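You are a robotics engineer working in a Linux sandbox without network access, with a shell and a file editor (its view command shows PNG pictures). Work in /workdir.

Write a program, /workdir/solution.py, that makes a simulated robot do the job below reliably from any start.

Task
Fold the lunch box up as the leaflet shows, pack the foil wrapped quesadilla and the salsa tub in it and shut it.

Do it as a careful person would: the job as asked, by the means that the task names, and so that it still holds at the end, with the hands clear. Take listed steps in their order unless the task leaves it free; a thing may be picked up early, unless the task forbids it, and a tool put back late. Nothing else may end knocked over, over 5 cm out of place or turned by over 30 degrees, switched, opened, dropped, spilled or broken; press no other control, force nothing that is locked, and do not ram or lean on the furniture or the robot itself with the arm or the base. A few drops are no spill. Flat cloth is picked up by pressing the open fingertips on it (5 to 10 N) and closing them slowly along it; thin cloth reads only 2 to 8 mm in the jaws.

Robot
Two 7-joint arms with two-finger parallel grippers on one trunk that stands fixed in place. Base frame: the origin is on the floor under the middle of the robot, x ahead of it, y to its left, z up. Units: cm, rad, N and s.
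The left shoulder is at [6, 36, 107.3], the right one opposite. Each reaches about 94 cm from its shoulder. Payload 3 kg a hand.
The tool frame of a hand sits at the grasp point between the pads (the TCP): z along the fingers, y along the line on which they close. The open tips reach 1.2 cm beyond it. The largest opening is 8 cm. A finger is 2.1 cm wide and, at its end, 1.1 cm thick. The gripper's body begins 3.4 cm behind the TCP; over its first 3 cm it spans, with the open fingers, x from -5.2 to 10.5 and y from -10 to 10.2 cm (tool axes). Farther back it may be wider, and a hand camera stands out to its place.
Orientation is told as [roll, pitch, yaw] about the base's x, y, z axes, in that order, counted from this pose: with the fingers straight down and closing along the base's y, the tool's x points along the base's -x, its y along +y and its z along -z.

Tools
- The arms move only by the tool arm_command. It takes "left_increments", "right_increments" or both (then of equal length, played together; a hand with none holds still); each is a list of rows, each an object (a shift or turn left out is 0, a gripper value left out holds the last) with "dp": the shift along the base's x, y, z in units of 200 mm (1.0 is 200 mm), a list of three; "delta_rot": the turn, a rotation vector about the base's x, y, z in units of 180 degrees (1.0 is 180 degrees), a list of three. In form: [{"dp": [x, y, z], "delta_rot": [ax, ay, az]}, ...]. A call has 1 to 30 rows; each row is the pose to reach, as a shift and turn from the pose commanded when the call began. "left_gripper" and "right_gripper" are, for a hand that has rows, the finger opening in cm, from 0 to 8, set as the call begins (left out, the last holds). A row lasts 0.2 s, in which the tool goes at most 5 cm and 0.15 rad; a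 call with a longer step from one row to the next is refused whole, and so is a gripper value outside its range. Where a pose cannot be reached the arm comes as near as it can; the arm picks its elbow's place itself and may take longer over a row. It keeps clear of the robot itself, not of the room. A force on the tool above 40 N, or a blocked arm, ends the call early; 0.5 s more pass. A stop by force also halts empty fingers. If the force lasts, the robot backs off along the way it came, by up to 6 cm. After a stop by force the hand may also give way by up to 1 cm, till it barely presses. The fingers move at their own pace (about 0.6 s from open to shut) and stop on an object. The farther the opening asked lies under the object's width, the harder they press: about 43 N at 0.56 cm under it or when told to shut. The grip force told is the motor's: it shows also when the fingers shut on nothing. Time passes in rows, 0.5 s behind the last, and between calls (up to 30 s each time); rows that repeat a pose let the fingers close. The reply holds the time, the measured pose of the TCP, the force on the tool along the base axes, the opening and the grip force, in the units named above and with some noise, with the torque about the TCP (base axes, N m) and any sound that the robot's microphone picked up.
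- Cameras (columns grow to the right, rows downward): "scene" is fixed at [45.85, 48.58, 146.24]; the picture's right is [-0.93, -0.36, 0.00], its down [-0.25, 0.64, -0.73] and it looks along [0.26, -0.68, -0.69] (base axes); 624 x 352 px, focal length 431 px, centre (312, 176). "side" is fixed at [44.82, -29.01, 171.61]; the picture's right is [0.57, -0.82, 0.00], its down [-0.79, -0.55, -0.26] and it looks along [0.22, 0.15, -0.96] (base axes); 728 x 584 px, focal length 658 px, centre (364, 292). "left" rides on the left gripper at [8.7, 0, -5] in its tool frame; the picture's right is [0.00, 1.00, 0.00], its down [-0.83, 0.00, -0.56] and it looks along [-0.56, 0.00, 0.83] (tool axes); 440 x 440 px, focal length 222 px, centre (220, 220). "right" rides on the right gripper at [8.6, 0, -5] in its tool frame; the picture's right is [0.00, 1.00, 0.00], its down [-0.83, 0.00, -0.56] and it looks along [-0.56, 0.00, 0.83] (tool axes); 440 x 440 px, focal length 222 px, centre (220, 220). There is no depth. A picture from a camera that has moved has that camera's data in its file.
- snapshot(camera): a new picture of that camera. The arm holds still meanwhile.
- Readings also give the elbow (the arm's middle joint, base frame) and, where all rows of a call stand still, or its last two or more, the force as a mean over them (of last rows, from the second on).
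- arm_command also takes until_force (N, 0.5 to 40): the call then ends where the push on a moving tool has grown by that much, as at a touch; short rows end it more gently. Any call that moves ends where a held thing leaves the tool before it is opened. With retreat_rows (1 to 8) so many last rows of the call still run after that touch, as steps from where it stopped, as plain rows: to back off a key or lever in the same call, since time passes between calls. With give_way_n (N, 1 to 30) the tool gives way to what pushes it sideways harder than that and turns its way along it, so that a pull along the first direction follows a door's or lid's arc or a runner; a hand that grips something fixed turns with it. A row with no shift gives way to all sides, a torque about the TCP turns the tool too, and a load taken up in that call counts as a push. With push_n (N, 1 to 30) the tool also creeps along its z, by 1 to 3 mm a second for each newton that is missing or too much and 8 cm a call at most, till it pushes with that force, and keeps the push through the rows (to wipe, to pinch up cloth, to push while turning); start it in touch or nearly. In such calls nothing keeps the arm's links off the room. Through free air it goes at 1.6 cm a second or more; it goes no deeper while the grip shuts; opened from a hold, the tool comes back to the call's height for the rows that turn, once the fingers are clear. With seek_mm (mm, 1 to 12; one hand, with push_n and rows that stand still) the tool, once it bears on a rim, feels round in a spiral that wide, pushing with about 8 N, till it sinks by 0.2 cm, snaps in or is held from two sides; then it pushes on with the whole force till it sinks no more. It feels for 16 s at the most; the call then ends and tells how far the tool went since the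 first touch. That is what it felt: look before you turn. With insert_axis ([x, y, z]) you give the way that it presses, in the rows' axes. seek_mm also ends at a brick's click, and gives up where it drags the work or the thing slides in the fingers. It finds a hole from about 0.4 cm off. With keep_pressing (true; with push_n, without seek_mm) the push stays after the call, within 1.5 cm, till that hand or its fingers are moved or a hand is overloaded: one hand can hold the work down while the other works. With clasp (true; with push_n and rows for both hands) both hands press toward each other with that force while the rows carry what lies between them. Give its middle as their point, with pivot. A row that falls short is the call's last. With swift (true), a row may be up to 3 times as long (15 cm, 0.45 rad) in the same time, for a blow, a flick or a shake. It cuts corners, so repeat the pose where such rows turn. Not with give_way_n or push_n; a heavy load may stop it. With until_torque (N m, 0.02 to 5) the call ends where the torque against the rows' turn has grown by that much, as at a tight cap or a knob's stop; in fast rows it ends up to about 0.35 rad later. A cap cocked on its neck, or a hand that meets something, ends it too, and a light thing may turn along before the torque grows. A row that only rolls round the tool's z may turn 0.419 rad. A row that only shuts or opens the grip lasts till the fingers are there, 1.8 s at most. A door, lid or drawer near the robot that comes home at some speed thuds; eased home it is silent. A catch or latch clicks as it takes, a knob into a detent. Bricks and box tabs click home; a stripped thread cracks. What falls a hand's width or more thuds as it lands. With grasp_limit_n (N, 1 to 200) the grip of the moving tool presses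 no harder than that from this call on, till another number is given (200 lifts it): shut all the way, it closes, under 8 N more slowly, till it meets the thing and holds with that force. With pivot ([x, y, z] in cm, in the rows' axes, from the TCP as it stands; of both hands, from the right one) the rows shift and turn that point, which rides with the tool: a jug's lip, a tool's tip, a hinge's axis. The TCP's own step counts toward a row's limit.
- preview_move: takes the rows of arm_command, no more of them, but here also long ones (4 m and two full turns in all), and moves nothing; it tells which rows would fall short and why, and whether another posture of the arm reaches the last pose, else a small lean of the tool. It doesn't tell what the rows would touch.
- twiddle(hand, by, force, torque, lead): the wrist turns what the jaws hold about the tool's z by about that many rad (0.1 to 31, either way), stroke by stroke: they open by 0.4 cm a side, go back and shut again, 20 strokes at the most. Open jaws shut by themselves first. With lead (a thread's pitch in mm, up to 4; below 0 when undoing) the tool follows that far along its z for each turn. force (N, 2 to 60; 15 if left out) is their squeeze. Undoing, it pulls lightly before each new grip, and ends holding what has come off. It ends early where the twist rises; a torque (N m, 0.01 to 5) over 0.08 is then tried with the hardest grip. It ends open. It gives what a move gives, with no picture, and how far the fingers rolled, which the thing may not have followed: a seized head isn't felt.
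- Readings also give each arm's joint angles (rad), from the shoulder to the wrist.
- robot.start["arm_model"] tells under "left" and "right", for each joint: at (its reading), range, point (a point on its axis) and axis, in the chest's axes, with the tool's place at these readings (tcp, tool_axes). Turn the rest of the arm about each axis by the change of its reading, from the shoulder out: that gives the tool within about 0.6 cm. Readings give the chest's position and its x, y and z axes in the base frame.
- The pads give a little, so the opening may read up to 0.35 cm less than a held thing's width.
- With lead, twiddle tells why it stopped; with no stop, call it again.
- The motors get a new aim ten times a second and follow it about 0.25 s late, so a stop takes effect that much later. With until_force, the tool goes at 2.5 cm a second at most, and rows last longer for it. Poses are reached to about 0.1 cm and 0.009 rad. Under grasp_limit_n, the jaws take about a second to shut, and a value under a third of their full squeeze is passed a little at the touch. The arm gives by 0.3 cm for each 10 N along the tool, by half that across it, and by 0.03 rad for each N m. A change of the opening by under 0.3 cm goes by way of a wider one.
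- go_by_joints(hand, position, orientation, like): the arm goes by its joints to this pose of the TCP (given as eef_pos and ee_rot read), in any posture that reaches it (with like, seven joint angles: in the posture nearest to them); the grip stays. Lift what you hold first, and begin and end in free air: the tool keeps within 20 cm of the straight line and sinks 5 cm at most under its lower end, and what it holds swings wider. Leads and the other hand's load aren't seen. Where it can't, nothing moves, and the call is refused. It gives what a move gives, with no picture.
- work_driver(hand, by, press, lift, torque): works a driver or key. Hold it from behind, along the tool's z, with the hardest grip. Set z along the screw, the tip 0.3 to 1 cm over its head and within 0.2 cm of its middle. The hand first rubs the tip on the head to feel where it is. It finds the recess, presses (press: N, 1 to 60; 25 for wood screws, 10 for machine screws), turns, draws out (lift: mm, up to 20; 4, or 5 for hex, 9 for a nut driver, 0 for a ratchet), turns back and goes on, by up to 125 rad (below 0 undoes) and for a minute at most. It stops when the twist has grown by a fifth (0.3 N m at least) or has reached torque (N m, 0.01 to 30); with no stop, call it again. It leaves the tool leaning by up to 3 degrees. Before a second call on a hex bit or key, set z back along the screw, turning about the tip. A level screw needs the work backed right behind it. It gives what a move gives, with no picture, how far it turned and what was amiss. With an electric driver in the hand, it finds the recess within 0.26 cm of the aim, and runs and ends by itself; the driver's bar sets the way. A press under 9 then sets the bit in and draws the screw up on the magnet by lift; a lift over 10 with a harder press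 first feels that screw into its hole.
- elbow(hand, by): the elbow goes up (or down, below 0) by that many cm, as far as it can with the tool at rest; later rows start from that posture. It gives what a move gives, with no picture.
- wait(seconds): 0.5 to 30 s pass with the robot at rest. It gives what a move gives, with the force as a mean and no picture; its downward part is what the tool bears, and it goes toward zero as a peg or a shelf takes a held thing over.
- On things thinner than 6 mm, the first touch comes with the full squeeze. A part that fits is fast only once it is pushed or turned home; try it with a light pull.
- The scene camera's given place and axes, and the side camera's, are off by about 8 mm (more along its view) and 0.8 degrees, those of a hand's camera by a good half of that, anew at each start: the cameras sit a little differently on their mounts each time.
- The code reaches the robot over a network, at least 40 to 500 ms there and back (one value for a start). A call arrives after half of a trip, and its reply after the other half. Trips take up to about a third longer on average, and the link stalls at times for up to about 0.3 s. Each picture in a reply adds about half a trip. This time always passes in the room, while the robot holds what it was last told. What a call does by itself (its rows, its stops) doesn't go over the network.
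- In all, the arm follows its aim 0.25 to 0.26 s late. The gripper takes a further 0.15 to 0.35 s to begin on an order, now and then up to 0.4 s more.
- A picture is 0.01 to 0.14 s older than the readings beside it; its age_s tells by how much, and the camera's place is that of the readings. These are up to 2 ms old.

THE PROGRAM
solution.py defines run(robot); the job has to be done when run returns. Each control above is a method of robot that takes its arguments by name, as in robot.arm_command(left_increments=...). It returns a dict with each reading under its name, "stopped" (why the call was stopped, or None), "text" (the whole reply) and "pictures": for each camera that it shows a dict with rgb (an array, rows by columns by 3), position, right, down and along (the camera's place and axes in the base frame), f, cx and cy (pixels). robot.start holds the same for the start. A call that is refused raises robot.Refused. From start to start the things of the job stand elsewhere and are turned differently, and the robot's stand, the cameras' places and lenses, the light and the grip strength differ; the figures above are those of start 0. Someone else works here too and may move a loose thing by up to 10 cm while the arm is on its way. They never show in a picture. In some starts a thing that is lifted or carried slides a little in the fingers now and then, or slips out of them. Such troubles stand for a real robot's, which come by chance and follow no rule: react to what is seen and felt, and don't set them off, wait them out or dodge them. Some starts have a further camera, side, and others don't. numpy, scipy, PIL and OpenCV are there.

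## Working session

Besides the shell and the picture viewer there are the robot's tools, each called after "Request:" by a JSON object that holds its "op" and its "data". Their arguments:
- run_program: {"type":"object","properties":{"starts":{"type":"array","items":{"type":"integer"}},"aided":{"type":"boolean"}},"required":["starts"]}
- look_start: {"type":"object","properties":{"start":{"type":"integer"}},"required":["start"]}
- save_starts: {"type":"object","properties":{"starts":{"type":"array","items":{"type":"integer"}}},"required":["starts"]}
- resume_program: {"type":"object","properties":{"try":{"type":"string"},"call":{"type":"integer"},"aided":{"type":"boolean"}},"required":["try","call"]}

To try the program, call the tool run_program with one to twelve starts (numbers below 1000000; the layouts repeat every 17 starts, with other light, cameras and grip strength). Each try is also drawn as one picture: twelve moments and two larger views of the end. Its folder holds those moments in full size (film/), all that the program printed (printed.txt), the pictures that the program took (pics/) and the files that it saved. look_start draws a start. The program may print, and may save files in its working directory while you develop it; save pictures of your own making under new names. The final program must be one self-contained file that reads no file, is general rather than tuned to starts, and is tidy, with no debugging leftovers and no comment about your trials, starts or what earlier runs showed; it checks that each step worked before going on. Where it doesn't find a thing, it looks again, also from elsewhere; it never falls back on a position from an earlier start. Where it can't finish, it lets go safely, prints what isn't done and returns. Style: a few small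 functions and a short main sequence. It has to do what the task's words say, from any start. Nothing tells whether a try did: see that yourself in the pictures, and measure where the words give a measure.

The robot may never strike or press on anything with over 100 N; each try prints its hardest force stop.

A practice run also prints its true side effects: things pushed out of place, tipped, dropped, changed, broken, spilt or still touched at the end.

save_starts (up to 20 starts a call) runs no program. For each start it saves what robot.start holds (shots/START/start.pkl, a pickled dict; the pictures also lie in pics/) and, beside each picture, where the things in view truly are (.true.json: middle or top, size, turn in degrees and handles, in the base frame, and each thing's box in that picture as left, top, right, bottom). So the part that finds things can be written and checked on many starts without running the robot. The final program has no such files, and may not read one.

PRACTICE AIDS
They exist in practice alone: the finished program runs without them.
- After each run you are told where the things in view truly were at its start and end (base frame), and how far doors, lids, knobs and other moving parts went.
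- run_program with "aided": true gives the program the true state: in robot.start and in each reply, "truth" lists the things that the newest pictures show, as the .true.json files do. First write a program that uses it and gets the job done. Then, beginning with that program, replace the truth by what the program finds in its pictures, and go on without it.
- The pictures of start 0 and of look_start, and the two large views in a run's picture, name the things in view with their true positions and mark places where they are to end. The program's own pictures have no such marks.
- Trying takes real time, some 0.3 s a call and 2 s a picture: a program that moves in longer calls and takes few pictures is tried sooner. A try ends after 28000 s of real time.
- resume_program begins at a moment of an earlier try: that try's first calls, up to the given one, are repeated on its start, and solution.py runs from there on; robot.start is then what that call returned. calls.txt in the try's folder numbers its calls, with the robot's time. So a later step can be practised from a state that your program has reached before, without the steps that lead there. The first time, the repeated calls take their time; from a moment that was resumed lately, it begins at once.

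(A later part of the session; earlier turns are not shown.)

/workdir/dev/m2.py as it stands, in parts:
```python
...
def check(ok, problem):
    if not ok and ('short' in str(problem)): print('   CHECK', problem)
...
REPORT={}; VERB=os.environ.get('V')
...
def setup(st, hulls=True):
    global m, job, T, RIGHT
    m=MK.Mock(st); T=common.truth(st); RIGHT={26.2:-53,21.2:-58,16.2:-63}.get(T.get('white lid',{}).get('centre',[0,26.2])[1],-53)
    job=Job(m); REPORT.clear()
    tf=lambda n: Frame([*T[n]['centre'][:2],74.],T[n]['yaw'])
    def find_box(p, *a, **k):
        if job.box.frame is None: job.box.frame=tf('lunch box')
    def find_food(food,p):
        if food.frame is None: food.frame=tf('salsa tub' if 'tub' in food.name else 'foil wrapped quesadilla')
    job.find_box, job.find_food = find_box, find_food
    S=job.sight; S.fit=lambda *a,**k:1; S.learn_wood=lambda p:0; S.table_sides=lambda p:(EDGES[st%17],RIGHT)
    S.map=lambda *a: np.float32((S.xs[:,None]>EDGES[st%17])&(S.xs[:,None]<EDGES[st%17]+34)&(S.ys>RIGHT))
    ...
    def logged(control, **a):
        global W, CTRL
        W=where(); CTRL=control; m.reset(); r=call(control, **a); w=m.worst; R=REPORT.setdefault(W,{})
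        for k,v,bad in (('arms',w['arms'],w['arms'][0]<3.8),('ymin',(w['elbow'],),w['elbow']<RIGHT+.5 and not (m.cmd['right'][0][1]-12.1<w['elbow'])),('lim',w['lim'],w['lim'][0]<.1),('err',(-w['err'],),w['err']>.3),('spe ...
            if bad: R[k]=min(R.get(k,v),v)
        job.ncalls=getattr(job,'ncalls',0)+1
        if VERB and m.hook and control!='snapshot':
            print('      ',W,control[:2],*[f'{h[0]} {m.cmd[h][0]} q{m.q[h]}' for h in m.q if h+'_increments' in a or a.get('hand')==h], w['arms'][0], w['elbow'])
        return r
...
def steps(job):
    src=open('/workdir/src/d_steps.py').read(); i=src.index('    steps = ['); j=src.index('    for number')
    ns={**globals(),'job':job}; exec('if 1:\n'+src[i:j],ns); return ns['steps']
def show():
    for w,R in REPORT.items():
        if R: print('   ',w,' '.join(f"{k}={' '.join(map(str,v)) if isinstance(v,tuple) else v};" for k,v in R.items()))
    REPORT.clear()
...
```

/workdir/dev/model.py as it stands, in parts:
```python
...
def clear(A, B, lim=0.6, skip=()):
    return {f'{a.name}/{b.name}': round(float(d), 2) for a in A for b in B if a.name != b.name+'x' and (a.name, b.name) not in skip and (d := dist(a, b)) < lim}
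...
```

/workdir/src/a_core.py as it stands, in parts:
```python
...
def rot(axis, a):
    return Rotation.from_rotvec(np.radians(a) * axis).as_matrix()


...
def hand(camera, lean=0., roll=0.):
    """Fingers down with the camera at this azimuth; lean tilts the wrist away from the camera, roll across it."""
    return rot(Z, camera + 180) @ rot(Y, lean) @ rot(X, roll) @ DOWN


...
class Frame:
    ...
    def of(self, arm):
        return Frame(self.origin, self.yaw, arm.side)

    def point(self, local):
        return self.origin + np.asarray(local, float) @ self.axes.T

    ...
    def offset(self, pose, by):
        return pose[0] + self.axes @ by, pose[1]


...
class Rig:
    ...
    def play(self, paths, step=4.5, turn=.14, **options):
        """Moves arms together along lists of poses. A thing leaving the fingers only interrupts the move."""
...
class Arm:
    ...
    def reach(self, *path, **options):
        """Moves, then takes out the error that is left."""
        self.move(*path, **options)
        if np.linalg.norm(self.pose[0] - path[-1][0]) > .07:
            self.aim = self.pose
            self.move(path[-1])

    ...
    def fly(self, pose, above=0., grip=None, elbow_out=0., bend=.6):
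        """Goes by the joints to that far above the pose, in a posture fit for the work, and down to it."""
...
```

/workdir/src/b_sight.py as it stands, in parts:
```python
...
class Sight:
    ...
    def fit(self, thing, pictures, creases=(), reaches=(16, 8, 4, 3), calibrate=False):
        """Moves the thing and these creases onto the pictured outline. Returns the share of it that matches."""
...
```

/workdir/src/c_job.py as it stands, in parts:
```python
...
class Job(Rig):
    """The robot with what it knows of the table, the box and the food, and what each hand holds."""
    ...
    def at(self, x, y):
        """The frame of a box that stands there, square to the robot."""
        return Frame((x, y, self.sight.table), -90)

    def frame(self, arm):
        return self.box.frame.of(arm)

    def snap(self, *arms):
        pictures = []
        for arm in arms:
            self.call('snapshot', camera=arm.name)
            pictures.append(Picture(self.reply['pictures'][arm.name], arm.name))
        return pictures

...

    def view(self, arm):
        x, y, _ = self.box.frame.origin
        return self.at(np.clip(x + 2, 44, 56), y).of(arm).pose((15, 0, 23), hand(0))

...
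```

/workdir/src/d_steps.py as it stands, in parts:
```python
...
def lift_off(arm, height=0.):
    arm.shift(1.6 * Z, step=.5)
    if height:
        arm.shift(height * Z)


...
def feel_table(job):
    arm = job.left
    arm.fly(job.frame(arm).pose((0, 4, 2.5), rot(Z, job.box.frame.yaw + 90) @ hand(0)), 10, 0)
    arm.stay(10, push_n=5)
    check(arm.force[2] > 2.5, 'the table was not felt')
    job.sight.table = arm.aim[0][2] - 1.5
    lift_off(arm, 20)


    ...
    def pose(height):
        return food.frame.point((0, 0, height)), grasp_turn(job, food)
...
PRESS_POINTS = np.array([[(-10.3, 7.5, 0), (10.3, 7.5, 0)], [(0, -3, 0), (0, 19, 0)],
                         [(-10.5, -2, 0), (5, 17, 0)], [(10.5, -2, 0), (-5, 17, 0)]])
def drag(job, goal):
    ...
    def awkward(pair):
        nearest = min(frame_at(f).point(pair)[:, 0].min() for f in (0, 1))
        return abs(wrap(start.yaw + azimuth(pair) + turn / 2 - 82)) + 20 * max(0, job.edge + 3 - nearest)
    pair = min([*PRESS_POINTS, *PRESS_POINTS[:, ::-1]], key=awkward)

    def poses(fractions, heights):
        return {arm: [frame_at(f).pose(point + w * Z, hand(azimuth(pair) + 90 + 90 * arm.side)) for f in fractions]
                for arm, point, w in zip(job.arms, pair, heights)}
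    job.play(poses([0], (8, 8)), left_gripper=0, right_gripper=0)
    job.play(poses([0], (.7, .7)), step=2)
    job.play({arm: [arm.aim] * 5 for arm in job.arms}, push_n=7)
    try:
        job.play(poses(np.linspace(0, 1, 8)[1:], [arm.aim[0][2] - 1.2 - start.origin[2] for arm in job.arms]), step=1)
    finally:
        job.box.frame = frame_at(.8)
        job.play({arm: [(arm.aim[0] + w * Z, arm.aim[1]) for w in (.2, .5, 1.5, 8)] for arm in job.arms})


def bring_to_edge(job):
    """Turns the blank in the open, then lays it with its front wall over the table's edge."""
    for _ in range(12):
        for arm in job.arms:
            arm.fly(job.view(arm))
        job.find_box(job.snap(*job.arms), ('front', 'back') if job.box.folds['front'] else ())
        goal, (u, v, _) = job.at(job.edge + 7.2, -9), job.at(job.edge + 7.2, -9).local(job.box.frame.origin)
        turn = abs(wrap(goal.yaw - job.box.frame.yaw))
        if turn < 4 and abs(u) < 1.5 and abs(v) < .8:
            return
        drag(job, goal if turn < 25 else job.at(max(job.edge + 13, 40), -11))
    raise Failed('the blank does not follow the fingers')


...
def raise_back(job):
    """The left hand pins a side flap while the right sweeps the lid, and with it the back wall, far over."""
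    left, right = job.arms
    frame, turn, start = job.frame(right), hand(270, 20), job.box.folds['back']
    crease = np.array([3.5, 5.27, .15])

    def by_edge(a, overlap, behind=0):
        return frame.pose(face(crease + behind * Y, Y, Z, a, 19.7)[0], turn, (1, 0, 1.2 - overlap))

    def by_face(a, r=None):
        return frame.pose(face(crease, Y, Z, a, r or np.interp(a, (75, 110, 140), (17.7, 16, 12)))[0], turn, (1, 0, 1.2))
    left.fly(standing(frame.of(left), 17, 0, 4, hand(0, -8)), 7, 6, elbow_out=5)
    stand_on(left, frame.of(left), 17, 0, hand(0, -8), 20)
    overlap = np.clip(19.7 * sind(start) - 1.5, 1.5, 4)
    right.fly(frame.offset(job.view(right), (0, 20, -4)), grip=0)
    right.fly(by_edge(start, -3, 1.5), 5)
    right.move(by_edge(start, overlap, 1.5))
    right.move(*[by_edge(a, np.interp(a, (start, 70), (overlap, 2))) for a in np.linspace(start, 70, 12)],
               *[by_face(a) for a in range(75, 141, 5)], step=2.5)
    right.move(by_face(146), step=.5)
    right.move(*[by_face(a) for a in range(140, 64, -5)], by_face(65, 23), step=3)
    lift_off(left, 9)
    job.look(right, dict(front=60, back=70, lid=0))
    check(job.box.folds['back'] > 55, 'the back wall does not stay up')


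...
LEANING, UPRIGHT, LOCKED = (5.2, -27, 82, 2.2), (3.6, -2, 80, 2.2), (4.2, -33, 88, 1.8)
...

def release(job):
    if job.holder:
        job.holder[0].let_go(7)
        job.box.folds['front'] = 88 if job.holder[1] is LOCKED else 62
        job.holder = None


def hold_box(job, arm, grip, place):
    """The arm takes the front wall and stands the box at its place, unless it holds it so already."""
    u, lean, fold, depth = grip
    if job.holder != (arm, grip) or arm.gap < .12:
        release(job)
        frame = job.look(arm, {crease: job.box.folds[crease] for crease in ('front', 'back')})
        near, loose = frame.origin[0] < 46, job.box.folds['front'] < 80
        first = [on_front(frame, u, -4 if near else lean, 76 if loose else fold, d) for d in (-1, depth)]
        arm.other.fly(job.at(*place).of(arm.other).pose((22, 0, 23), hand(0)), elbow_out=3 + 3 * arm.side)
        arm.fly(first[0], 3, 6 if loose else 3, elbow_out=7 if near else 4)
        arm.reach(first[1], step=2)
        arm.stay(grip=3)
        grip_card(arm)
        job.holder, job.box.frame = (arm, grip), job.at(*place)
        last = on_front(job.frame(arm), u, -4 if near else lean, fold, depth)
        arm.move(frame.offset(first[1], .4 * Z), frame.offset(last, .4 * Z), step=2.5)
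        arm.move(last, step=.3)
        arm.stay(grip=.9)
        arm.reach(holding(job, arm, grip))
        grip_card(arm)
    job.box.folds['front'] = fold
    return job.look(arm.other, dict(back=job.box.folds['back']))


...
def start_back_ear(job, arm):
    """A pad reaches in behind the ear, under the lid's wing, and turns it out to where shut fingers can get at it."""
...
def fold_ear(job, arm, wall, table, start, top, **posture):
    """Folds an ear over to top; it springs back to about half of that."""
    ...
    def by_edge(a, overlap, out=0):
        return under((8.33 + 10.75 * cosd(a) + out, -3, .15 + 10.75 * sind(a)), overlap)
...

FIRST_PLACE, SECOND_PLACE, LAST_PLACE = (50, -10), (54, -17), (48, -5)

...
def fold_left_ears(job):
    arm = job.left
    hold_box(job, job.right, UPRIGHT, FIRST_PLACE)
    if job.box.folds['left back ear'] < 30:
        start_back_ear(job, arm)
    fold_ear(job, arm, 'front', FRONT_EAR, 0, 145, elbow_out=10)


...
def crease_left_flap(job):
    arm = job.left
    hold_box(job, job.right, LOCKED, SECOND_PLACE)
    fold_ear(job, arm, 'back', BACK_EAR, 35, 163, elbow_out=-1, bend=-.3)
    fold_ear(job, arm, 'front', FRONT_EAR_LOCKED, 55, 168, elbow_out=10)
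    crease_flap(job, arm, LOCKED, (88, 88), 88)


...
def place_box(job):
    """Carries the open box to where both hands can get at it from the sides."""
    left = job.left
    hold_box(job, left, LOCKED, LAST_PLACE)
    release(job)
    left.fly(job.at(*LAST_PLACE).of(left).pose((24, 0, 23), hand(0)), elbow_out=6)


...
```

View /tmp/a.png

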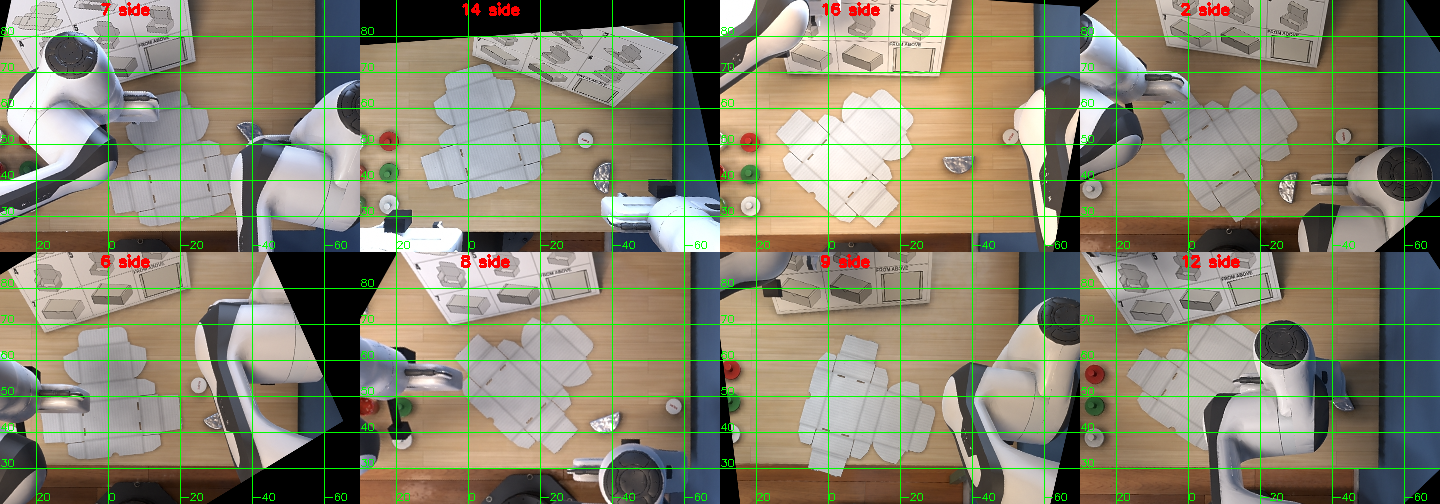

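```bash
cd /workdir && python3 - <<'E'
s=open('src/d_steps.py').read()
s=s.replace("(50, -10), (54, -17), (48, -5)","(53, -10), (54, -17), (48, -5)")
s=s.replace("""    hold_box(job, job.right, UPRIGHT, FIRST_PLACE)
    if job.box.folds['left back ear'] < 30:
        start_back_ear(job, arm)
""","""    hold_box(job, job.right, UPRIGHT, FIRST_PLACE)
""")
s=s.replace("""    hold_box(job, job.right, LOCKED, SECOND_PLACE)
    fold_ear(job, arm, 'back'""","""    hold_box(job, job.right, LOCKED, SECOND_PLACE)
    if job.box.folds['left back ear'] < 30:
        start_back_ear(job, arm)
    fold_ear(job, arm, 'back'""")
open('src/d_steps.py','w').write(s)
E
V=1 python3 dev/m2.py 14 5 9 | cut -c1-200 | sed 's/<[a-z_]*:[0-9]*//' | grep -v "stand_on\|grip_card"
```

```text
       look:3 ar l [32.7  8.2 98.2] q[ 0.3 -0.5  0.5  2.8  0.5  0.7 -1.1] 20.0 -48.4
       look:3 go l [44.   6.  98.2] q[ 1.9 -0.2 -1.2  2.4 -0.3  0.8 -0.7] 17.3 -48.4
       hold_box:8 go r [ 53.  -32.   98.2] q[ 0.1 -0.1 -0.   2.4 -0.   0.8 -1.5] 17.4 -48.1
       hold_box:9 go l [25.7 -3.7 84.1] q[ 0.4  0.2  0.7  2.6 -1.   0.3  0.4] 16.1 -47.6
       hold_box:9 ar l [25.7 -3.7 81.1] q[ 0.4  0.3  0.6  2.5 -1.2  0.4  0.6] 22.3 -47.6
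       hold_box:10 ar l [26.5 -3.7 78. ] q[ 0.5  0.4  0.5  2.5 -1.4  0.4  0.7] 21.8 -47.6
       hold_box:11 ar l [26.5 -3.7 78. ] q[ 0.5  0.4  0.5  2.5 -1.4  0.4  0.7] 21.8 -47.6
       hold_box:15 ar l [47.2 -4.7 78.4] q[ 0.1  0.7  0.6  2.1 -1.   0.5 -0.1] 17.1 -47.6
       hold_box:16 ar l [47.2 -4.7 78. ] q[ 0.2  0.7  0.6  2.1 -1.   0.4 -0.1] 17.2 -47.6
       hold_box:17 ar l [47.2 -4.7 78. ] q[ 0.2  0.7  0.6  2.1 -1.   0.4 -0.1] 17.3 -47.6
       hold_box:18 ar l [47.2 -4.3 77.9] q[ 0.1  0.7  0.4  2.2 -1.2 -0.1 -0. ] 20.5 -47.6
       look:3 go r [ 55.  -25.   98.2] q[ 0.2 -0.  -0.   2.3  0.   0.8 -1.4] 22.0 -47.4
       start_back_ear:4 ar r [ 55.  -25.   98.2] q[ 0.2 -0.  -0.   2.3  0.   0.8 -1.4] 22.0 -46.2
       start_back_ear:4 go r [ 57.6 -27.5  84.9] q[ 0.4  0.4 -0.3  2.2  1.   0.8 -2.3] 21.9 -46.0
       start_back_ear:4 ar r [ 57.6 -27.5  79.9] q[ 0.4  0.5 -0.3  2.2  1.1  0.8 -2.4] 23.8 -45.0
       start_back_ear:5 ar r [ 57.6 -22.5  76.9] q[ 0.4  0.6 -0.2  2.2  1.1  0.7 -2.4] 18.0 -43.7
       start_back_ear:6 ar r [ 53.8 -20.9  84.7] q[ 0.5  0.3 -0.2  2.4  1.5  0.5 -1.8] 4.4 -41.6
       fold_ear:5 ar r [ 53.8 -20.9  84.7] q[ 0.5  0.3 -0.2  2.4  1.5  0.5 -1.8] 12.0 -41.6
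       fold_ear:5 go r [ 43.9 -24.7  83.1] q[ 0.7  0.1 -0.4  2.7  1.4  0.3 -2.2] 12.5 -42.4
       fold_ear:6 ar r [ 43.9 -21.7  77.1] q[ 0.7  0.4 -0.3  2.6  1.7  0.4 -2.4] 13.6 -40.0
       fold_ear:7 ar r [ 50.5 -16.7  77.9] q[ 0.8  0.4 -0.3  2.4  1.5  0.4 -2.2] 9.1 -36.9
       fold_ear:9 ar r [ 49.5 -22.1  82.8] q[ 0.7  0.3 -0.4  2.5  1.3  0.4 -2.1] 9.1 -39.6
       look:3 ar r [ 49.5 -22.1  98.2] q[ 0.7 -0.2 -0.5  2.6  0.4  0.5 -1.3] 15.2 -50.8
       look:3 go r [ 55.  -25.   98.2] q[ 0.2 -0.  -0.   2.3  0.   0.8 -1.4] 19.5 -50.0
       fold_ear:5 go r [ 59.2 -25.8  83.6] q[ 0.1  0.4  0.2  2.2  2.   0.1 -1.9] 14.5 -45.8
       fold_ear:6 ar r [ 59.2 -22.8  77.6] q[ 0.3  0.6  0.   2.1  2.3  0.2 -2.2] 12.1 -42.8
       fold_ear:7 ar r [ 56.3 -16.5  79. ] q[-0.1  0.6  0.6  2.1  2.1 -0.1 -1.8] 6.4 -45.1
       fold_ear:9 ar r [ 56.8 -23.   83.5] q[ 0.3  0.4  0.1  2.3  2.2  0.1 -2. ] 6.4 -45.1
14 5 fold_right_ears 33 calls 56 s
    fold_ear:5 rJ f+/RLW=1.1; rJ f-/RLW=1.3;
       look:3 ar r [ 56.8 -23.   98.2] q[ 0.  -0.   0.3  2.5  1.   0.1 -0.8] 11.6 -44.9
       look:3 go r [ 55.  -25.   98.2] q[ 0.2 -0.  -0.   2.3  0.   0.8 -1.4] 15.0 -46.2
       crease_flap:13 ar l [46.9 -4.3 82.2] q[ 0.4  0.6  0.1  2.2 -1.2 -0.4  0.1] 21.5 -46.2
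       crease_flap:14 go r [ 50.  -33.4  85.7] q[ 0.4  0.2 -0.5  2.5  0.9  0.7 -2.4] 22.2 -50.1
       crease_flap:14 ar r [ 50.  -33.4  82.7] q[ 0.4  0.3 -0.4  2.5  1.   0.7 -2.5] 27.8 -50.1
       crease_flap:15 ar r [ 50.  -29.5  77.8] q[ 0.4  0.4 -0.3  2.4  1.2  0.7 -2.6] 22.3 -49.3
       crease_flap:17 ar l [46.9 -4.3 77.9] q[ 0.5  0.7  0.   2.2 -1.2 -0.3  0.1] r [ 50.  -26.5  78.8] q[ 0.5  0.4 -0.3  2.4  1.2  0.6 -2.5] 21.2 -46.1
       crease_flap:19 ar r [ 50.  -22.5  83.1] q[ 0.5  0.3 -0.3  2.5  1.1  0.6 -2.3] 18.5 -42.7
       crease_flap:20 ar l [46.6 -4.3 77.8] q[ 0.9  0.7 -0.3  2.3 -0.8 -0.5 -0.1] 18.5 -41.9
       crease_flap:22 ar r [ 50.  -31.6  86.3] q[ 0.4  0.1 -0.4  2.5  0.9  0.7 -2.3] 14.8 -48.3
       crease_flap:23 ar l [47.2 -4.3 77.9] q[ 0.   0.8  0.5  2.1 -1.3 -0.   0.1] 27.7 -48.3
       look:3 ar r [ 50.  -31.6  98.2] q[ 0.4 -0.2 -0.5  2.5  0.5  0.9 -2. ] 28.2 -50.8
       look:3 go r [ 55.  -25.   98.2] q[ 0.2 -0.  -0.   2.3  0.   0.8 -1.4] 22.0 -50.1
14 6 crease_right_flap 15 calls 24 s
    crease_flap:20 lim=0.08 l 6;
    crease_flap:22 lim=0.08 l 6;
    crease_flap:23 speed=-0.46;
       release:2 ar l [47.2 -4.3 77.9] q[ 0.   0.8  0.5  2.1 -1.3 -0.   0.1] 22.0 -46.2
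       release:2 ar l [46.3 -1.1 84.1] q[-0.3  0.7  0.8  2.3 -1.1  0.1 -0.1] 22.0 -46.2
       look:3 go r [ 55.  -25.   98.2] q[ 0.2 -0.  -0.   2.3  0.   0.8 -1.4] 22.2 -46.2
       hold_box:8 ar l [46.3 -1.1 98.2] q[-0.9  0.6  1.5  2.4 -0.8  0.4 -0.4] 15.9 -46.2
       hold_box:8 go l [53.  12.  98.2] q[-0.8  0.2  1.3  2.2 -0.3  0.9 -0.9] 16.8 -46.2
       hold_box:9 ar r [ 55.  -25.   98.2] q[ 0.2 -0.  -0.   2.3  0.   0.8 -1.4] 22.4 -46.2
       hold_box:9 go r [ 46.  -13.6  84.1] q[ 0.1  0.2  0.3  2.6 -0.9  0.2 -0.3] 17.7 -45.8
       hold_box:9 ar r [ 46.  -13.6  81.1] q[ 0.2  0.3  0.2  2.5 -1.1  0.1 -0.1] 17.9 -42.8
       hold_box:10 ar r [ 46.8 -13.6  78. ] q[ 0.3  0.4  0.1  2.5 -1.3  0.1  0. ] 18.0 -42.2
       hold_box:11 ar r [ 46.8 -13.6  78. ] q[ 0.3  0.4  0.1  2.5 -1.3  0.1  0. ] 18.0 -41.4
       hold_box:15 ar r [ 47.  -13.6  78.4] q[ 0.1  0.4  0.2  2.5 -1.   0.1 -0.3] 17.7 -43.2
       hold_box:16 ar r [ 47.  -13.6  78. ] q[ 0.1  0.4  0.2  2.5 -1.   0.1 -0.3] 17.7 -43.1
       hold_box:17 ar r [ 47.  -13.6  78. ] q[ 0.1  0.4  0.2  2.5 -1.   0.1 -0.3] 17.7 -43.0
       hold_box:18 ar r [ 47.  -13.6  78. ] q[ 0.1  0.4  0.2  2.5 -1.   0.1 -0.3] 17.7 -43.0
       look:3 go l [55.   5.  98.2] q[-0.2  0.3  0.8  2.1 -0.3  0.9 -0.8] 11.1 -43.0
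       fold_ear:5 ar l [55.   5.  98.2] q[-0.2  0.3  0.8  2.1 -0.3  0.9 -0.8] 11.1 -43.0
       fold_ear:5 go l [43.8  4.7 83. ] q[-0.1  0.4  0.6  2.6 -0.4 -0.1 -0.4] 9.4 -43.0
       fold_ear:6 ar l [43.8  1.7 77. ] q[ 0.3  0.6  0.3  2.5 -0.4 -0.2 -0.3] 10.1 -43.0
       fold_ear:7 ar l [50.4 -3.3 78. ] q[ 0.2  0.7  0.4  2.2 -0.4  0.  -0.3] 3.6 -43.0
       fold_ear:9 ar l [49.4  2.1 82.8] q[-0.1  0.5  0.6  2.4 -0.4  0.  -0.4] 3.6 -43.0
14 7 fold_left_ears 24 calls 33 s
    fold_ear:7 arms=3.6 hand l7;
    fold_ear:9 arms=3.6 hand l7;
       look:3 ar l [49.4  2.1 98.2] q[-0.8  0.2  1.5  2.4 -0.   0.4 -0.6] 7.4 -43.0
       look:3 go l [55.   5.  98.2] q[-0.2  0.3  0.8  2.1 -0.3  0.9 -0.8] 7.7 -43.0
       lock_right_side:7 ar r [ 47.7 -13.6  78.1] q[-0.1  0.5  0.5  2.4 -0.6  0.3 -0.6] 10.6 -46.4
       lock_right_side:8 ar l [55.   5.  98.2] q[-0.2  0.3  0.8  2.1 -0.3  0.9 -0.8] 10.6 -46.4
       lock_right_side:8 go l [60.9  4.9 86.8] q[ 0.4  0.6 -0.2  2.   1.7  1.3  0.6] 7.4 -46.4
       lock_right_side:8 ar l [60.9  4.9 82.8] q[ 0.4  0.7 -0.2  1.9  1.8  1.3  0.5] 18.0 -46.4
       lock_right_side:9 ar l [56.1 -1.1 81.2] q[ 0.5  0.7 -0.1  2.   1.9  1.2  0.4] 12.3 -46.4
       lock_right_side:10 ar l [55.3 -1.6 80.2] q[ 0.5  0.7 -0.1  2.   1.9  1.2  0.4] 11.8 -46.4
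       lock_right_side:11 ar l [55.3 -1.6 80.2] q[ 0.5  0.7 -0.1  2.   1.9  1.2  0.4] 11.8 -46.4
       release:2 ar r [ 47.7 -13.6  78.1] q[-0.1  0.5  0.5  2.4 -0.6  0.3 -0.6] 11.8 -46.4
       release:2 ar r [ 47.7 -13.9  85.1] q[-0.4  0.3  0.8  2.5 -0.4  0.5 -0.8] 12.3 -47.0
       look:3 ar r [ 47.7 -13.9  98.2] q[-0.6 -0.2  1.   2.4  0.3  0.8 -1.3] 15.3 -45.7
       look:3 go r [ 55.  -25.   98.2] q[ 0.2 -0.  -0.   2.3  0.   0.8 -1.4] 18.9 -46.2
       roll_in:11 ar r [ 55.  -25.   98.2] q[ 0.2 -0.  -0.   2.3  0.   0.8 -1.4] 27.2 -46.2
       roll_in:11 go r [ 52.3 -32.1  85. ] q[ 0.3  0.2 -0.3  2.5  0.8  0.6 -0.6] 27.7 -46.2
       roll_in:11 ar r [ 52.3 -32.1  79. ] q[ 0.3  0.4 -0.2  2.4  1.   0.5 -0.8] 26.6 -46.1
       roll_in:12 ar r [ 52.3 -22.3  83.1] q[ 0.4  0.3 -0.2  2.4  0.9  0.5 -0.5] 20.7 -44.6
       roll_in:13 ar r [ 52.3 -18.2  78.2] q[ 0.7  0.4 -0.3  2.4  0.5  0.3 -0.1] 12.4 -42.0
       roll_in:14 ar r [ 52.3 -18.   77.1] q[ 0.7  0.5 -0.3  2.4  0.5  0.3 -0. ] 12.5 -35.4
       roll_in:16 ar r [ 52.3 -18.   77.1] q[ 0.7  0.5 -0.3  2.4  0.5  0.3 -0. ] 12.5 -34.7
       roll_in:16 ar r [ 52.3 -18.   77.1] q[ 0.7  0.5 -0.3  2.4  0.5  0.3 -0. ] 12.5 -34.7
       lock_right_side:18 ar l [55.3 -1.6 81.7] q[ 0.5  0.7 -0.1  2.   1.9  1.2  0.4] 12.1 -34.7
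       lock_right_side:19 ar l [56.3  8.4 90.7] q[ 0.4  0.4 -0.2  2.2  1.7  1.3  0.5] 14.9 -34.7
       click_home:4 ar r [ 52.3 -18.   76.4] q[ 0.8  0.5 -0.3  2.3  0.5  0.3  0. ] 17.4 -34.3
       click_home:5 ar r [ 52.3 -18.   76.4] q[ 0.8  0.5 -0.3  2.3  0.5  0.3  0. ] 17.4 -33.7
       click_home:6 ar r [ 52.3 -18.   76.4] q[ 0.8  0.5 -0.3  2.3  0.5  0.3  0. ] 17.4 -33.7
       click_home:7 ar r [ 52.3 -18.   76.4] q[ 0.8  0.5 -0.3  2.3  0.5  0.3  0. ] 17.4 -33.7
       click_home:13 ar r [ 52.3 -18.   83.4] q[ 0.9  0.3 -0.5  2.4  0.3  0.5  0.1] 18.8 -36.5
14 8 lock_right_side 30 calls 43 s
    lock_right_side:8 lJ f-/LLW=1.0;
    lock_right_side:10 l body/LLW=-0.0;
    roll_in:13 r body/RIW=-0.7;
    roll_in:14 r body/RIW=-1.6;
    lock_right_side:18 l body/LLW=-0.2;
    click_home:4 r body/RIW=-2.1;
       look:3 ar r [ 52.3 -18.   98.2] q[ 1.  -0.  -0.6  2.4 -0.   0.8  0.4] 22.2 -45.7
       look:3 go r [ 55.  -25.   98.2] q[ 0.2 -0.  -0.   2.3  0.   0.8 -1.4] 25.2 -46.2
       hold_box:8 ar l [56.3  8.4 98.2] q[ 0.4  0.3 -0.2  2.2  1.6  1.3  0.7] 28.9 -46.2
       hold_box:8 go l [54.   5.  98.2] q[-0.3  0.3  0.9  2.1 -0.3  0.9 -0.8] 16.1 -46.2
       hold_box:9 go r [ 47.5 -14.9  84.1] q[ 0.1  0.2  0.3  2.5  1.3  0.5 -2.4] 12.4 -45.7
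       hold_box:9 ar r [ 47.5 -14.9  81.1] q[ 0.1  0.3  0.3  2.5  1.4  0.4 -2.5] 12.4 -43.3
       hold_box:10 ar r [ 47.6 -14.9  78.3] q[ 0.1  0.4  0.3  2.4  1.4  0.4 -2.6] 12.5 -43.2
       hold_box:11 ar r [ 47.6 -14.9  78.3] q[ 0.1  0.4  0.3  2.4  1.4  0.4 -2.6] 12.7 -43.1
       hold_box:15 ar r [ 48.6 -21.9  78.7] q[-0.   0.4  0.2  2.5  1.3  0.5 -2.6] 12.6 -45.9
       hold_box:16 ar r [ 48.6 -21.9  78.3] q[-0.   0.4  0.2  2.5  1.3  0.5 -2.6] 19.7 -45.9
       hold_box:17 ar r [ 48.6 -21.9  78.3] q[-0.   0.4  0.2  2.5  1.3  0.5 -2.6] 19.7 -45.9
       hold_box:18 ar r [ 48.6 -21.9  78.3] q[-0.   0.4  0.2  2.5  1.3  0.5 -2.6] 19.7 -45.9
       look:3 go l [56.  -2.  98.2] q[ 0.1  0.4  0.6  1.9 -0.3  1.  -0.7] 12.8 -45.9
       start_back_ear:4 ar l [56.  -2.  98.2] q[ 0.1  0.4  0.6  1.9 -0.3  1.  -0.7] 12.8 -45.9
       start_back_ear:4 go l [57.7  0.6 85.9] q[ 0.   0.6  0.5  2.1  0.5  0.4 -1.6] 12.9 -45.9
       start_back_ear:4 ar l [57.7  0.6 80.9] q[ 0.   0.7  0.5  2.   0.5  0.4 -1.7] 21.9 -45.9
       start_back_ear:5 ar l [57.7 -4.4 77.9] q[ 0.2  0.8  0.5  1.9  0.5  0.3 -1.6] 18.5 -45.9
       start_back_ear:6 ar l [53.8 -6.2 84.2] q[ 0.3  0.6  0.5  2.1  0.9 -0.  -1. ] 4.6 -45.9
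       fold_ear:5 ar l [53.8 -6.2 84.2] q[ 0.3  0.6  0.5  2.1  0.9 -0.  -1. ] 10.0 -45.9
       fold_ear:5 go l [58.8 -1.3 84. ] q[ 0.7  0.6 -0.2  2.2 -0.4 -0.2  0.8] 10.2 -45.9
       fold_ear:6 ar l [58.8 -4.3 78. ] q[ 0.8  0.8 -0.2  2.  -0.3 -0.3  0.8] 10.9 -45.9
       fold_ear:7 ar l [ 56.8 -11.2  78.2] q[ 0.8  0.8 -0.1  1.9 -0.1 -0.2  1. ] 4.9 -45.9
       fold_ear:9 ar l [56.2 -4.5 83. ] q[ 1.   0.6 -0.3  2.2 -0.2 -0.2  0.9] 4.9 -45.9
       fold_ear:5 ar l [56.2 -4.5 84. ] q[ 1.   0.6 -0.3  2.2 -0.2 -0.2  0.9] 8.0 -45.9
       fold_ear:5 go l [50.5 -2.5 84. ] q[ 0.   0.5  0.7  2.3  0.3  0.  -0.4] 9.7 -45.9
       fold_ear:6 ar l [50.5 -5.5 78. ] q[ 0.2  0.7  0.6  2.2  0.3 -0.1 -0.4] 11.7 -45.9
       fold_ear:7 ar l [ 51.2 -11.2  78.1] q[ 0.4  0.8  0.5  2.   0.3 -0.  -0.3] 6.4 -45.9
       fold_ear:9 ar l [51.1 -5.  83.1] q[ 0.1  0.6  0.6  2.2  0.3 -0.  -0.3] 6.4 -45.9
       crease_flap:13 ar r [ 48.6 -21.9  82.6] q[-0.1  0.3  0.2  2.5  1.3  0.6 -2.6] 10.3 -46.8
       crease_flap:14 ar l [51.1 -5.  85.7] q[ 0.1  0.5  0.6  2.3  0.3  0.  -0.3] 13.0 -46.8
       crease_flap:14 go l [51.   6.4 85.7] q[-0.2  0.4  0.7  2.4  0.6  0.3 -1.7] 14.9 -46.8
       crease_flap:14 ar l [51.   6.4 82.7] q[-0.2  0.5  0.7  2.4  0.6  0.2 -1.7] 29.8 -46.8
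       crease_flap:15 ar l [51.   2.5 77.8] q[-0.   0.7  0.6  2.3  0.6  0.1 -1.7] 25.9 -46.8
       crease_flap:17 ar l [51.  -0.5 78.8] q[ 0.1  0.7  0.6  2.2  0.6  0.1 -1.6] r [ 48.6 -21.9  78.3] q[-0.   0.4  0.2  2.5  1.3  0.5 -2.6] 21.5 -46.8
       crease_flap:19 ar l [51.  -4.5 83.1] q[ 0.2  0.6  0.5  2.2  0.6  0.2 -1.5] 16.3 -45.9
       crease_flap:20 ar r [ 48.6 -21.9  78.3] q[-0.   0.4  0.2  2.5  1.3  0.5 -2.6] 16.3 -45.9
       crease_flap:22 ar l [51.   4.6 86.3] q[-0.1  0.4  0.7  2.4  0.6  0.3 -1.7] 13.8 -45.9
       crease_flap:23 ar r [ 48.6 -21.9  78.3] q[-0.   0.4  0.2  2.5  1.3  0.5 -2.6] 23.9 -45.9
       look:3 ar l [51.   4.6 98.2] q[-0.2  0.1  0.7  2.3  0.7  0.6 -1.6] 22.5 -45.9
       look:3 go l [56.  -2.  98.2] q[ 0.1  0.4  0.6  1.9 -0.3  1.  -0.7] 12.8 -45.9
14 9 crease_left_flap 45 calls 74 s
    hold_box:9 rJ body/TF=-1.2; rJ body/LID=-0.1; rJ body/RLW=-0.1;
    hold_box:15 r cam/FW=-0.4; r cam/ROW=-0.4; r cam/RWT=-0.0; r cam/RIW=-0.0; r cam/RFE=-0.3;
    start_back_ear:5 l bbox/LLW=0.0;
    fold_ear:5 lJ f+/LLW=1.2; lJ f-/LLW=0.8;
    fold_ear:7 l bbox/LLW=-0.2; l bbox/LID=-0.1;
    crease_flap:22 l body/LLW=0.1;
right end -53 total 271 401
```

```bash
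cd /workdir && python3 - <<'E'
s=open('src/d_steps.py').read()
s=s.replace("""        arm.fly(first[0], 3, 6 if loose else 3, elbow_out=7 if near else 4)
        arm.reach(first[1], step=2)
""","""        arm.fly(frame.offset(first[0], (0, 0 if loose else -4, 3)), grip=6 if loose else 3, elbow_out=7 if near else 4)
        arm.reach(*first, step=2)
""")
open('src/d_steps.py','w').write(s)
E
python3 dev/m2.py 14 9 11 | cut -c1-200; for s in 0,1,2,3,4,5,6,7,8 9,10,11,12,13,15,16; do (python3 dev/m2.py $s 0 4 > /tmp/r$s.txt 2>&1 &) ; done; sleep 100; cat /tmp/r0,*.txt /tmp/r9,*.txt | cut -c1-200 | grep -v "calls\|right end"
```

```text
14 9 crease_left_flap 44 calls 73 s
    hold_box:9<crease_left_flap:2 rJ body/TF=-0.1; rJ body/LID=1.2; rJ body/RLW=1.4;
    hold_box:15<crease_left_flap:2 r cam/FW=-0.4; r cam/ROW=-0.4; r cam/RWT=-0.0; r cam/RIW=-0.0; r cam/RFE=-0.3;
    start_back_ear:5<crease_left_flap:4 l bbox/LLW=0.0;
    fold_ear:5<crease_left_flap:5 lJ f+/LLW=1.2; lJ f-/LLW=0.8;
    fold_ear:7<crease_left_flap:5 l bbox/LLW=-0.2; l bbox/LID=-0.1;
    crease_flap:22<crease_left_flap:7 l body/LLW=0.1;
14 10 lock_left_side 17 calls 24 s
    roll_in:13<lock_left_side:3 l body/LIW=-0.7;
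    roll_in:14<lock_left_side:3 l body/LIW=-1.6;
    click_home:4<lock_left_side:5 l body/LIW=-2.1;
14 11 place_box 20 calls 26 s
    look:3<hold_box:5 arms=2.9 hand fork;
    hold_box:9<place_box:3 lJ body/TF=0.9;
    hold_box:15<place_box:3 l body/LID=-1.0; l body/TF=-0.0; l cam/LWT=-1.0; l cam/LIW=-0.8; l cam/LFE=-1.0; l cam/LBE=0.1; l cam/LOW=-0.9; l stalk/LWT=-0.0; l body/LLW=-0.9;
right end -53 total 305 450
    pick:11<set_aside:13 ymin=-52.6;
    survey:5<get_bearings:2 ymin=-53.4;
    survey:5<get_bearings:2 ymin=-52.9;
    survey:5<get_bearings:2 ymin=-53.8;
    pick:11<set_aside:13 ymin=-52.7;
    pick:11<set_aside:13 arms=3.3 l7 fork;
    pick:11<set_aside:13 arms=1.9 hand fork;
    pick:15<set_aside:13 arms=2.4 hand fork;
    pick:16<set_aside:13 arms=2.9 hand fork;
    pick:17<set_aside:13 arms=3.1 hand fork;
    pick:20<set_aside:13 arms=1.9 hand fork;
    survey:5<get_bearings:2 ymin=-53.4;
    feel_table:2<get_bearings:5 arms=0.7 l7 hand;
    feel_table:3<get_bearings:5 arms=3.2 l7 hand;
    lift_off:1<feel_table:6 arms=2.3 l7 hand;
    lift_off:3<feel_table:6 arms=-5.6 l7 fork;
    pick:11<set_aside:13 arms=-5.6 l7 fork;
    pick:15<set_aside:13 arms=3.2 l7 fork;
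    pick:16<set_aside:13 arms=3.5 l7 fork;
    pick:17<set_aside:13 arms=3.7 l7 fork;
    pick:20<set_aside:13 arms=2.9 l7 fork;
    set_aside:15 arms=3.0 l7 fork;
    put:3<set_aside:16 arms=3.3 l7 fork;
    put:4<set_aside:16 arms=3.4 l7 fork;
    put:6<set_aside:16 arms=3.3 l7 fork;
    set_aside:17 arms=3.1 l7 fork;
    lift_front:10<raise_front:4 arms=3.4 fork fork;
    survey:5<get_bearings:2 ymin=-56.7;
    feel_table:2<get_bearings:5 arms=2.5 l7 l7;
    lift_off:3<feel_table:6 arms=2.0 l7 l7;
    pick:11<set_aside:13 arms=2.0 l7 l7;
    set_aside:15 lim=0.09 r 4;
    set_aside:17 lim=0.08 r 4;
    bring_to_edge:4<raise_front:3 lim=0.08 r 4; arms=3.4 hand fork;
    survey:5<get_bearings:2 ymin=-53.6;
    feel_table:2<get_bearings:5 arms=1.7 l7 hand;
    lift_off:1<feel_table:6 arms=3.3 l7 hand;
    lift_off:3<feel_table:6 arms=1.7 l7 l7;
    pick:11<set_aside:13 arms=1.7 l7 l7; lim=0.09 r 4;
    pick:20<set_aside:13 lim=0.09 r 4;
    set_aside:15 arms=3.6 hand fork;
    drag:21<bring_to_edge:10 arms=2.6 l7 fork;
    drag:22<bring_to_edge:10 arms=2.6 l7 fork;
    drag:23<bring_to_edge:10 arms=2.7 l7 fork;
    drag:25<bring_to_edge:10 arms=3.2 l7 fork;
    survey:5<get_bearings:2 ymin=-58.9;
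    survey:5<get_bearings:2 ymin=-59.6;
    drag:21<bring_to_edge:10 arms=1.7 l7 fork;
    drag:22<bring_to_edge:10 arms=1.7 l7 fork;
    drag:23<bring_to_edge:10 arms=1.8 l7 fork;
    drag:25<bring_to_edge:10 arms=2.2 l7 fork;
    survey:5<get_bearings:2 ymin=-57.7;
    lift_front:10<raise_front:4 arms=3.5 fork fork;
```

```bash
cd /workdir && python3 - <<'E'
s=open('src/c_job.py').read()
a=s.index('    def view(self, arm):')
s=s[:a]+'''    def park(self, arm):
        arm.fly(self.at(52, -10).of(arm).pose((23, 0, 23), hand(0)))

    def view(self, arm):
        x, y, _ = self.box.frame.origin
        arm.fly(self.at(np.clip(x + 2, 44, 56), y).of(arm).pose((15, 0, 23), hand(0)), elbow_out=1 - arm.side)

    def look(self, arm, expected=None, fly=True):
        """Measures where the box is, and the creases for which an angle is expected."""
        if fly:
            self.view(arm)
        self.box.folds.update(expected or {})
        check(self.sight.fit(self.box, self.snap(arm), list(expected or ())) > .4, 'the box is not as expected')
        return self.frame(arm)
'''
open('src/c_job.py','w').write(s)
s=open('src/d_steps.py').read()
s=s.replace("""    arm.fly(job.frame(arm).pose((0, 4, 2.5), rot(Z, job.box.frame.yaw + 90) @ hand(0)), 10, 0)
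""","""    x, y, _ = max(job.box.frame.point(PRESS_POINTS.reshape(-1, 3)), key=lambda point: -abs(point[1] + 3))
    arm.fly(job.at(x, y).of(arm).pose((0, 0, 2), hand(0)), 10, 0, elbow_out=3)
""")
s=s.replace("""    lift_off(arm, 20)
""","""    lift_off(arm)
    job.park(arm)
""")
s=s.replace("""            arm.fly(job.view(arm))
""","""            job.view(arm)
""")
s=s.replace("""    job.play(poses([0], (8, 8)), left_gripper=0, right_gripper=0)
""","""    for arm, (pose,) in poses([0], (8, 8)).items():
        arm.fly(pose, grip=0, elbow_out=4 - arm.side)
""")
s=s.replace("""    right.fly(frame.offset(job.view(right), (0, 20, -4)), grip=0)
""","""    right.fly(frame.offset(by_edge(start, 0), (8, 0, 12)), grip=0)
""")
s=s.replace("""        release(job)
        frame = job.look(arm, {crease""","""        release(job)
        job.park(arm.other)
        frame = job.look(arm, {crease""")
s=s.replace("""        arm.other.fly(job.at(*place).of(arm.other).pose((22, 0, 23), hand(0)), elbow_out=3 + 3 * arm.side)
""","")
s=s.replace("(0, 0 if loose else -4, 3)","(0, 0, 3) if loose else (5, -5, 4)")
s=s.replace("""    left.fly(job.at(*LAST_PLACE).of(left).pose((24, 0, 23), hand(0)), elbow_out=6)
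""","""    job.view(left)
""")
open('src/d_steps.py','w').write(s)
s=open('dev/m2.py').read()
s=s.replace("        if R: print('   ',w,","        if R: print('   ',ST,w,").replace("    global m, job, T, RIGHT\n","    global m, job, T, RIGHT, ST\n    ST=st\n")
s=s.replace("    job=Job(m); REPORT.clear()","    job=Job(m); REPORT.clear(); m.check(); Y0=m.worst['elbow']").replace("w['elbow']<RIGHT+.5 and","w['elbow']<RIGHT+.5 and not ('survey' in W and w['elbow']>Y0-1) and")
open('dev/m2.py','w').write(s)
E
(python3 dev/m2.py 0,1,2,3,4,5,6,7,8 0 4 > /tmp/r0.txt 2>&1 &); python3 dev/m2.py 9,10,11,12,13,15,16 0 4 > /tmp/r9.txt 2>&1; python3 dev/m2.py 14 5 15 > /tmp/r14.txt 2>&1;  cat /tmp/r0.txt /tmp/r9.txt /tmp/r14.txt | cut -c1-200 | grep -v "calls\|right end"
```

```text
    0 pick:11<set_aside:13 ymin=-52.6;
    3 pick:11<set_aside:13 ymin=-52.7;
    7 lift_front:10<raise_front:4 arms=3.4 fork fork;
    9 set_aside:15 lim=0.09 r 4;
    9 set_aside:17 lim=0.08 r 4;
    9 view:2<bring_to_edge:4 lim=0.08 r 4; ymin=-54.7;
    9 drag:26<bring_to_edge:10 ymin=-55.0;
    9 drag:29<bring_to_edge:10 ymin=-55.1;
    10 pick:11<set_aside:13 lim=0.09 r 4;
    10 pick:20<set_aside:13 lim=0.09 r 4;
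    10 drag:22<bring_to_edge:10 arms=3.4 l7 fork;
    10 drag:23<bring_to_edge:10 arms=3.5 l7 fork;
    10 drag:24<bring_to_edge:10 arms=3.7 l7 fork;
    13 drag:22<bring_to_edge:10 arms=2.2 l7 fork;
    13 drag:23<bring_to_edge:10 arms=2.2 l7 fork;
    13 drag:24<bring_to_edge:10 arms=2.4 l7 fork;
    13 drag:26<bring_to_edge:10 arms=2.9 l7 fork;
    16 lift_front:10<raise_front:4 arms=3.5 fork fork;
    14 hold_box:9<fold_right_ears:2 lJ body/TF=1.3;
    14 fold_ear:5<fold_right_ears:7 rJ f+/RLW=1.1; rJ f-/RLW=1.3;
    14 crease_flap:13<crease_right_flap:2 speed=-0.51;
    14 crease_flap:23<crease_right_flap:2 speed=-0.49;
    14 fold_ear:7<fold_left_ears:3 arms=3.6 hand l7;
    14 fold_ear:9<fold_left_ears:3 arms=3.6 hand l7;
    14 lock_right_side:8 lJ f-/LLW=0.8;
    14 lock_right_side:10 l body/LLW=-0.0;
    14 roll_in:13<lock_right_side:16 r body/RIW=-0.7;
    14 roll_in:14<lock_right_side:16 r body/RIW=-1.6;
    14 lock_right_side:18 l body/LLW=-0.2;
    14 click_home:4<lock_right_side:20 r body/RIW=-2.1;
    14 view:2<look:3 ymin=-54.5;
    14 hold_box:15<crease_left_flap:2 r cam/FW=-0.4; r cam/ROW=-0.4; r cam/RWT=-0.0; r cam/RIW=-0.0; r cam/RFE=-0.3; ymin=-54.3;
    14 hold_box:16<crease_left_flap:2 ymin=-54.5;
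    14 hold_box:17<crease_left_flap:2 ymin=-54.5;
    14 hold_box:18<crease_left_flap:2 ymin=-54.5;
    14 grip_card:1<hold_box:19 ymin=-54.5;
    14 start_back_ear:4<crease_left_flap:4 ymin=-54.5;
    14 start_back_ear:5<crease_left_flap:4 l bbox/LLW=0.0; ymin=-54.5;
    14 start_back_ear:6<crease_left_flap:4 ymin=-54.5;
    14 fold_ear:5<crease_left_flap:5 ymin=-54.5; lJ f+/LLW=1.2; lJ f-/LLW=0.8;
    14 fold_ear:6<crease_left_flap:5 ymin=-54.5;
    14 fold_ear:7<crease_left_flap:5 l bbox/LLW=-0.2; l bbox/LID=-0.1; ymin=-54.5;
    14 fold_ear:9<crease_left_flap:5 ymin=-54.5;
    14 fold_ear:5<crease_left_flap:6 ymin=-54.5;
    14 fold_ear:6<crease_left_flap:6 ymin=-54.5;
    14 fold_ear:7<crease_left_flap:6 ymin=-54.5;
    14 fold_ear:9<crease_left_flap:6 ymin=-54.5;
    14 crease_flap:13<crease_left_flap:7 ymin=-54.7;
    14 crease_flap:14<crease_left_flap:7 ymin=-54.6;
    14 crease_flap:15<crease_left_flap:7 ymin=-54.6;
    14 crease_flap:17<crease_left_flap:7 ymin=-54.7;
    14 crease_flap:19<crease_left_flap:7 ymin=-54.5;
    14 crease_flap:20<crease_left_flap:7 ymin=-54.5;
    14 crease_flap:22<crease_left_flap:7 l body/LLW=0.1; ymin=-54.5;
    14 crease_flap:23<crease_left_flap:7 ymin=-54.5;
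    14 view:2<look:3 ymin=-54.5;
    14 roll_in:11<lock_left_side:3 ymin=-54.5;
    14 roll_in:12<lock_left_side:3 ymin=-54.5;
    14 roll_in:13<lock_left_side:3 l body/LIW=-0.7; ymin=-54.5;
    14 roll_in:14<lock_left_side:3 l body/LIW=-1.6; ymin=-54.5;
    14 roll_in:16<lock_left_side:3 ymin=-54.5;
    14 release:2<lock_left_side:4 ymin=-54.5;
    14 click_home:4<lock_left_side:5 l body/LIW=-2.1;
    14 hold_box:15<place_box:3 l body/LID=-1.0; l body/TF=-0.0; l cam/LWT=-1.0; l cam/LIW=-0.8; l cam/LFE=-1.0; l cam/LBE=0.1; l cam/LOW=-0.9; l stalk/LWT=-0.0; l body/LLW=-0.9;
    14 pick:11<pack:2 lim=0.05 r 4;
    14 pick:15<pack:2 lim=0.06 r 4;
    14 pick:20<pack:2 lim=0.05 r 4;
    14 pack:5 arms=3.5 hand l7;
    14 put:3<pack:6 arms=3.6 hand l7;
    14 put:6<pack:6 arms=3.5 hand l7;
    14 pack:7 arms=3.5 hand l7;
    14 fold_wing:6<fold_wings:7 r body/RLW=-1.4;
    14 fold_wing:7<fold_wings:7 r body/RLW=-1.8; r bbox/RLW=-0.4;
    14 fold_wing:6<fold_wings:10 l body/LLW=-1.4;
    14 fold_wing:7<fold_wings:10 l body/LLW=-1.8; l bbox/LLW=-0.4;
    14 shut_lid:7 r body/TF=-1.6; r bbox/TF=-0.1;
    14 shut_lid:18 r body/TF=-2.7; r body/LID=-1.5;
    14 lift_off:1<shut_lid:19 r body/LID=-1.5; r body/TF=-2.6;
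    14 lift_off:3<shut_lid:19 r body/LID=-0.2; r body/TF=-0.4;
```

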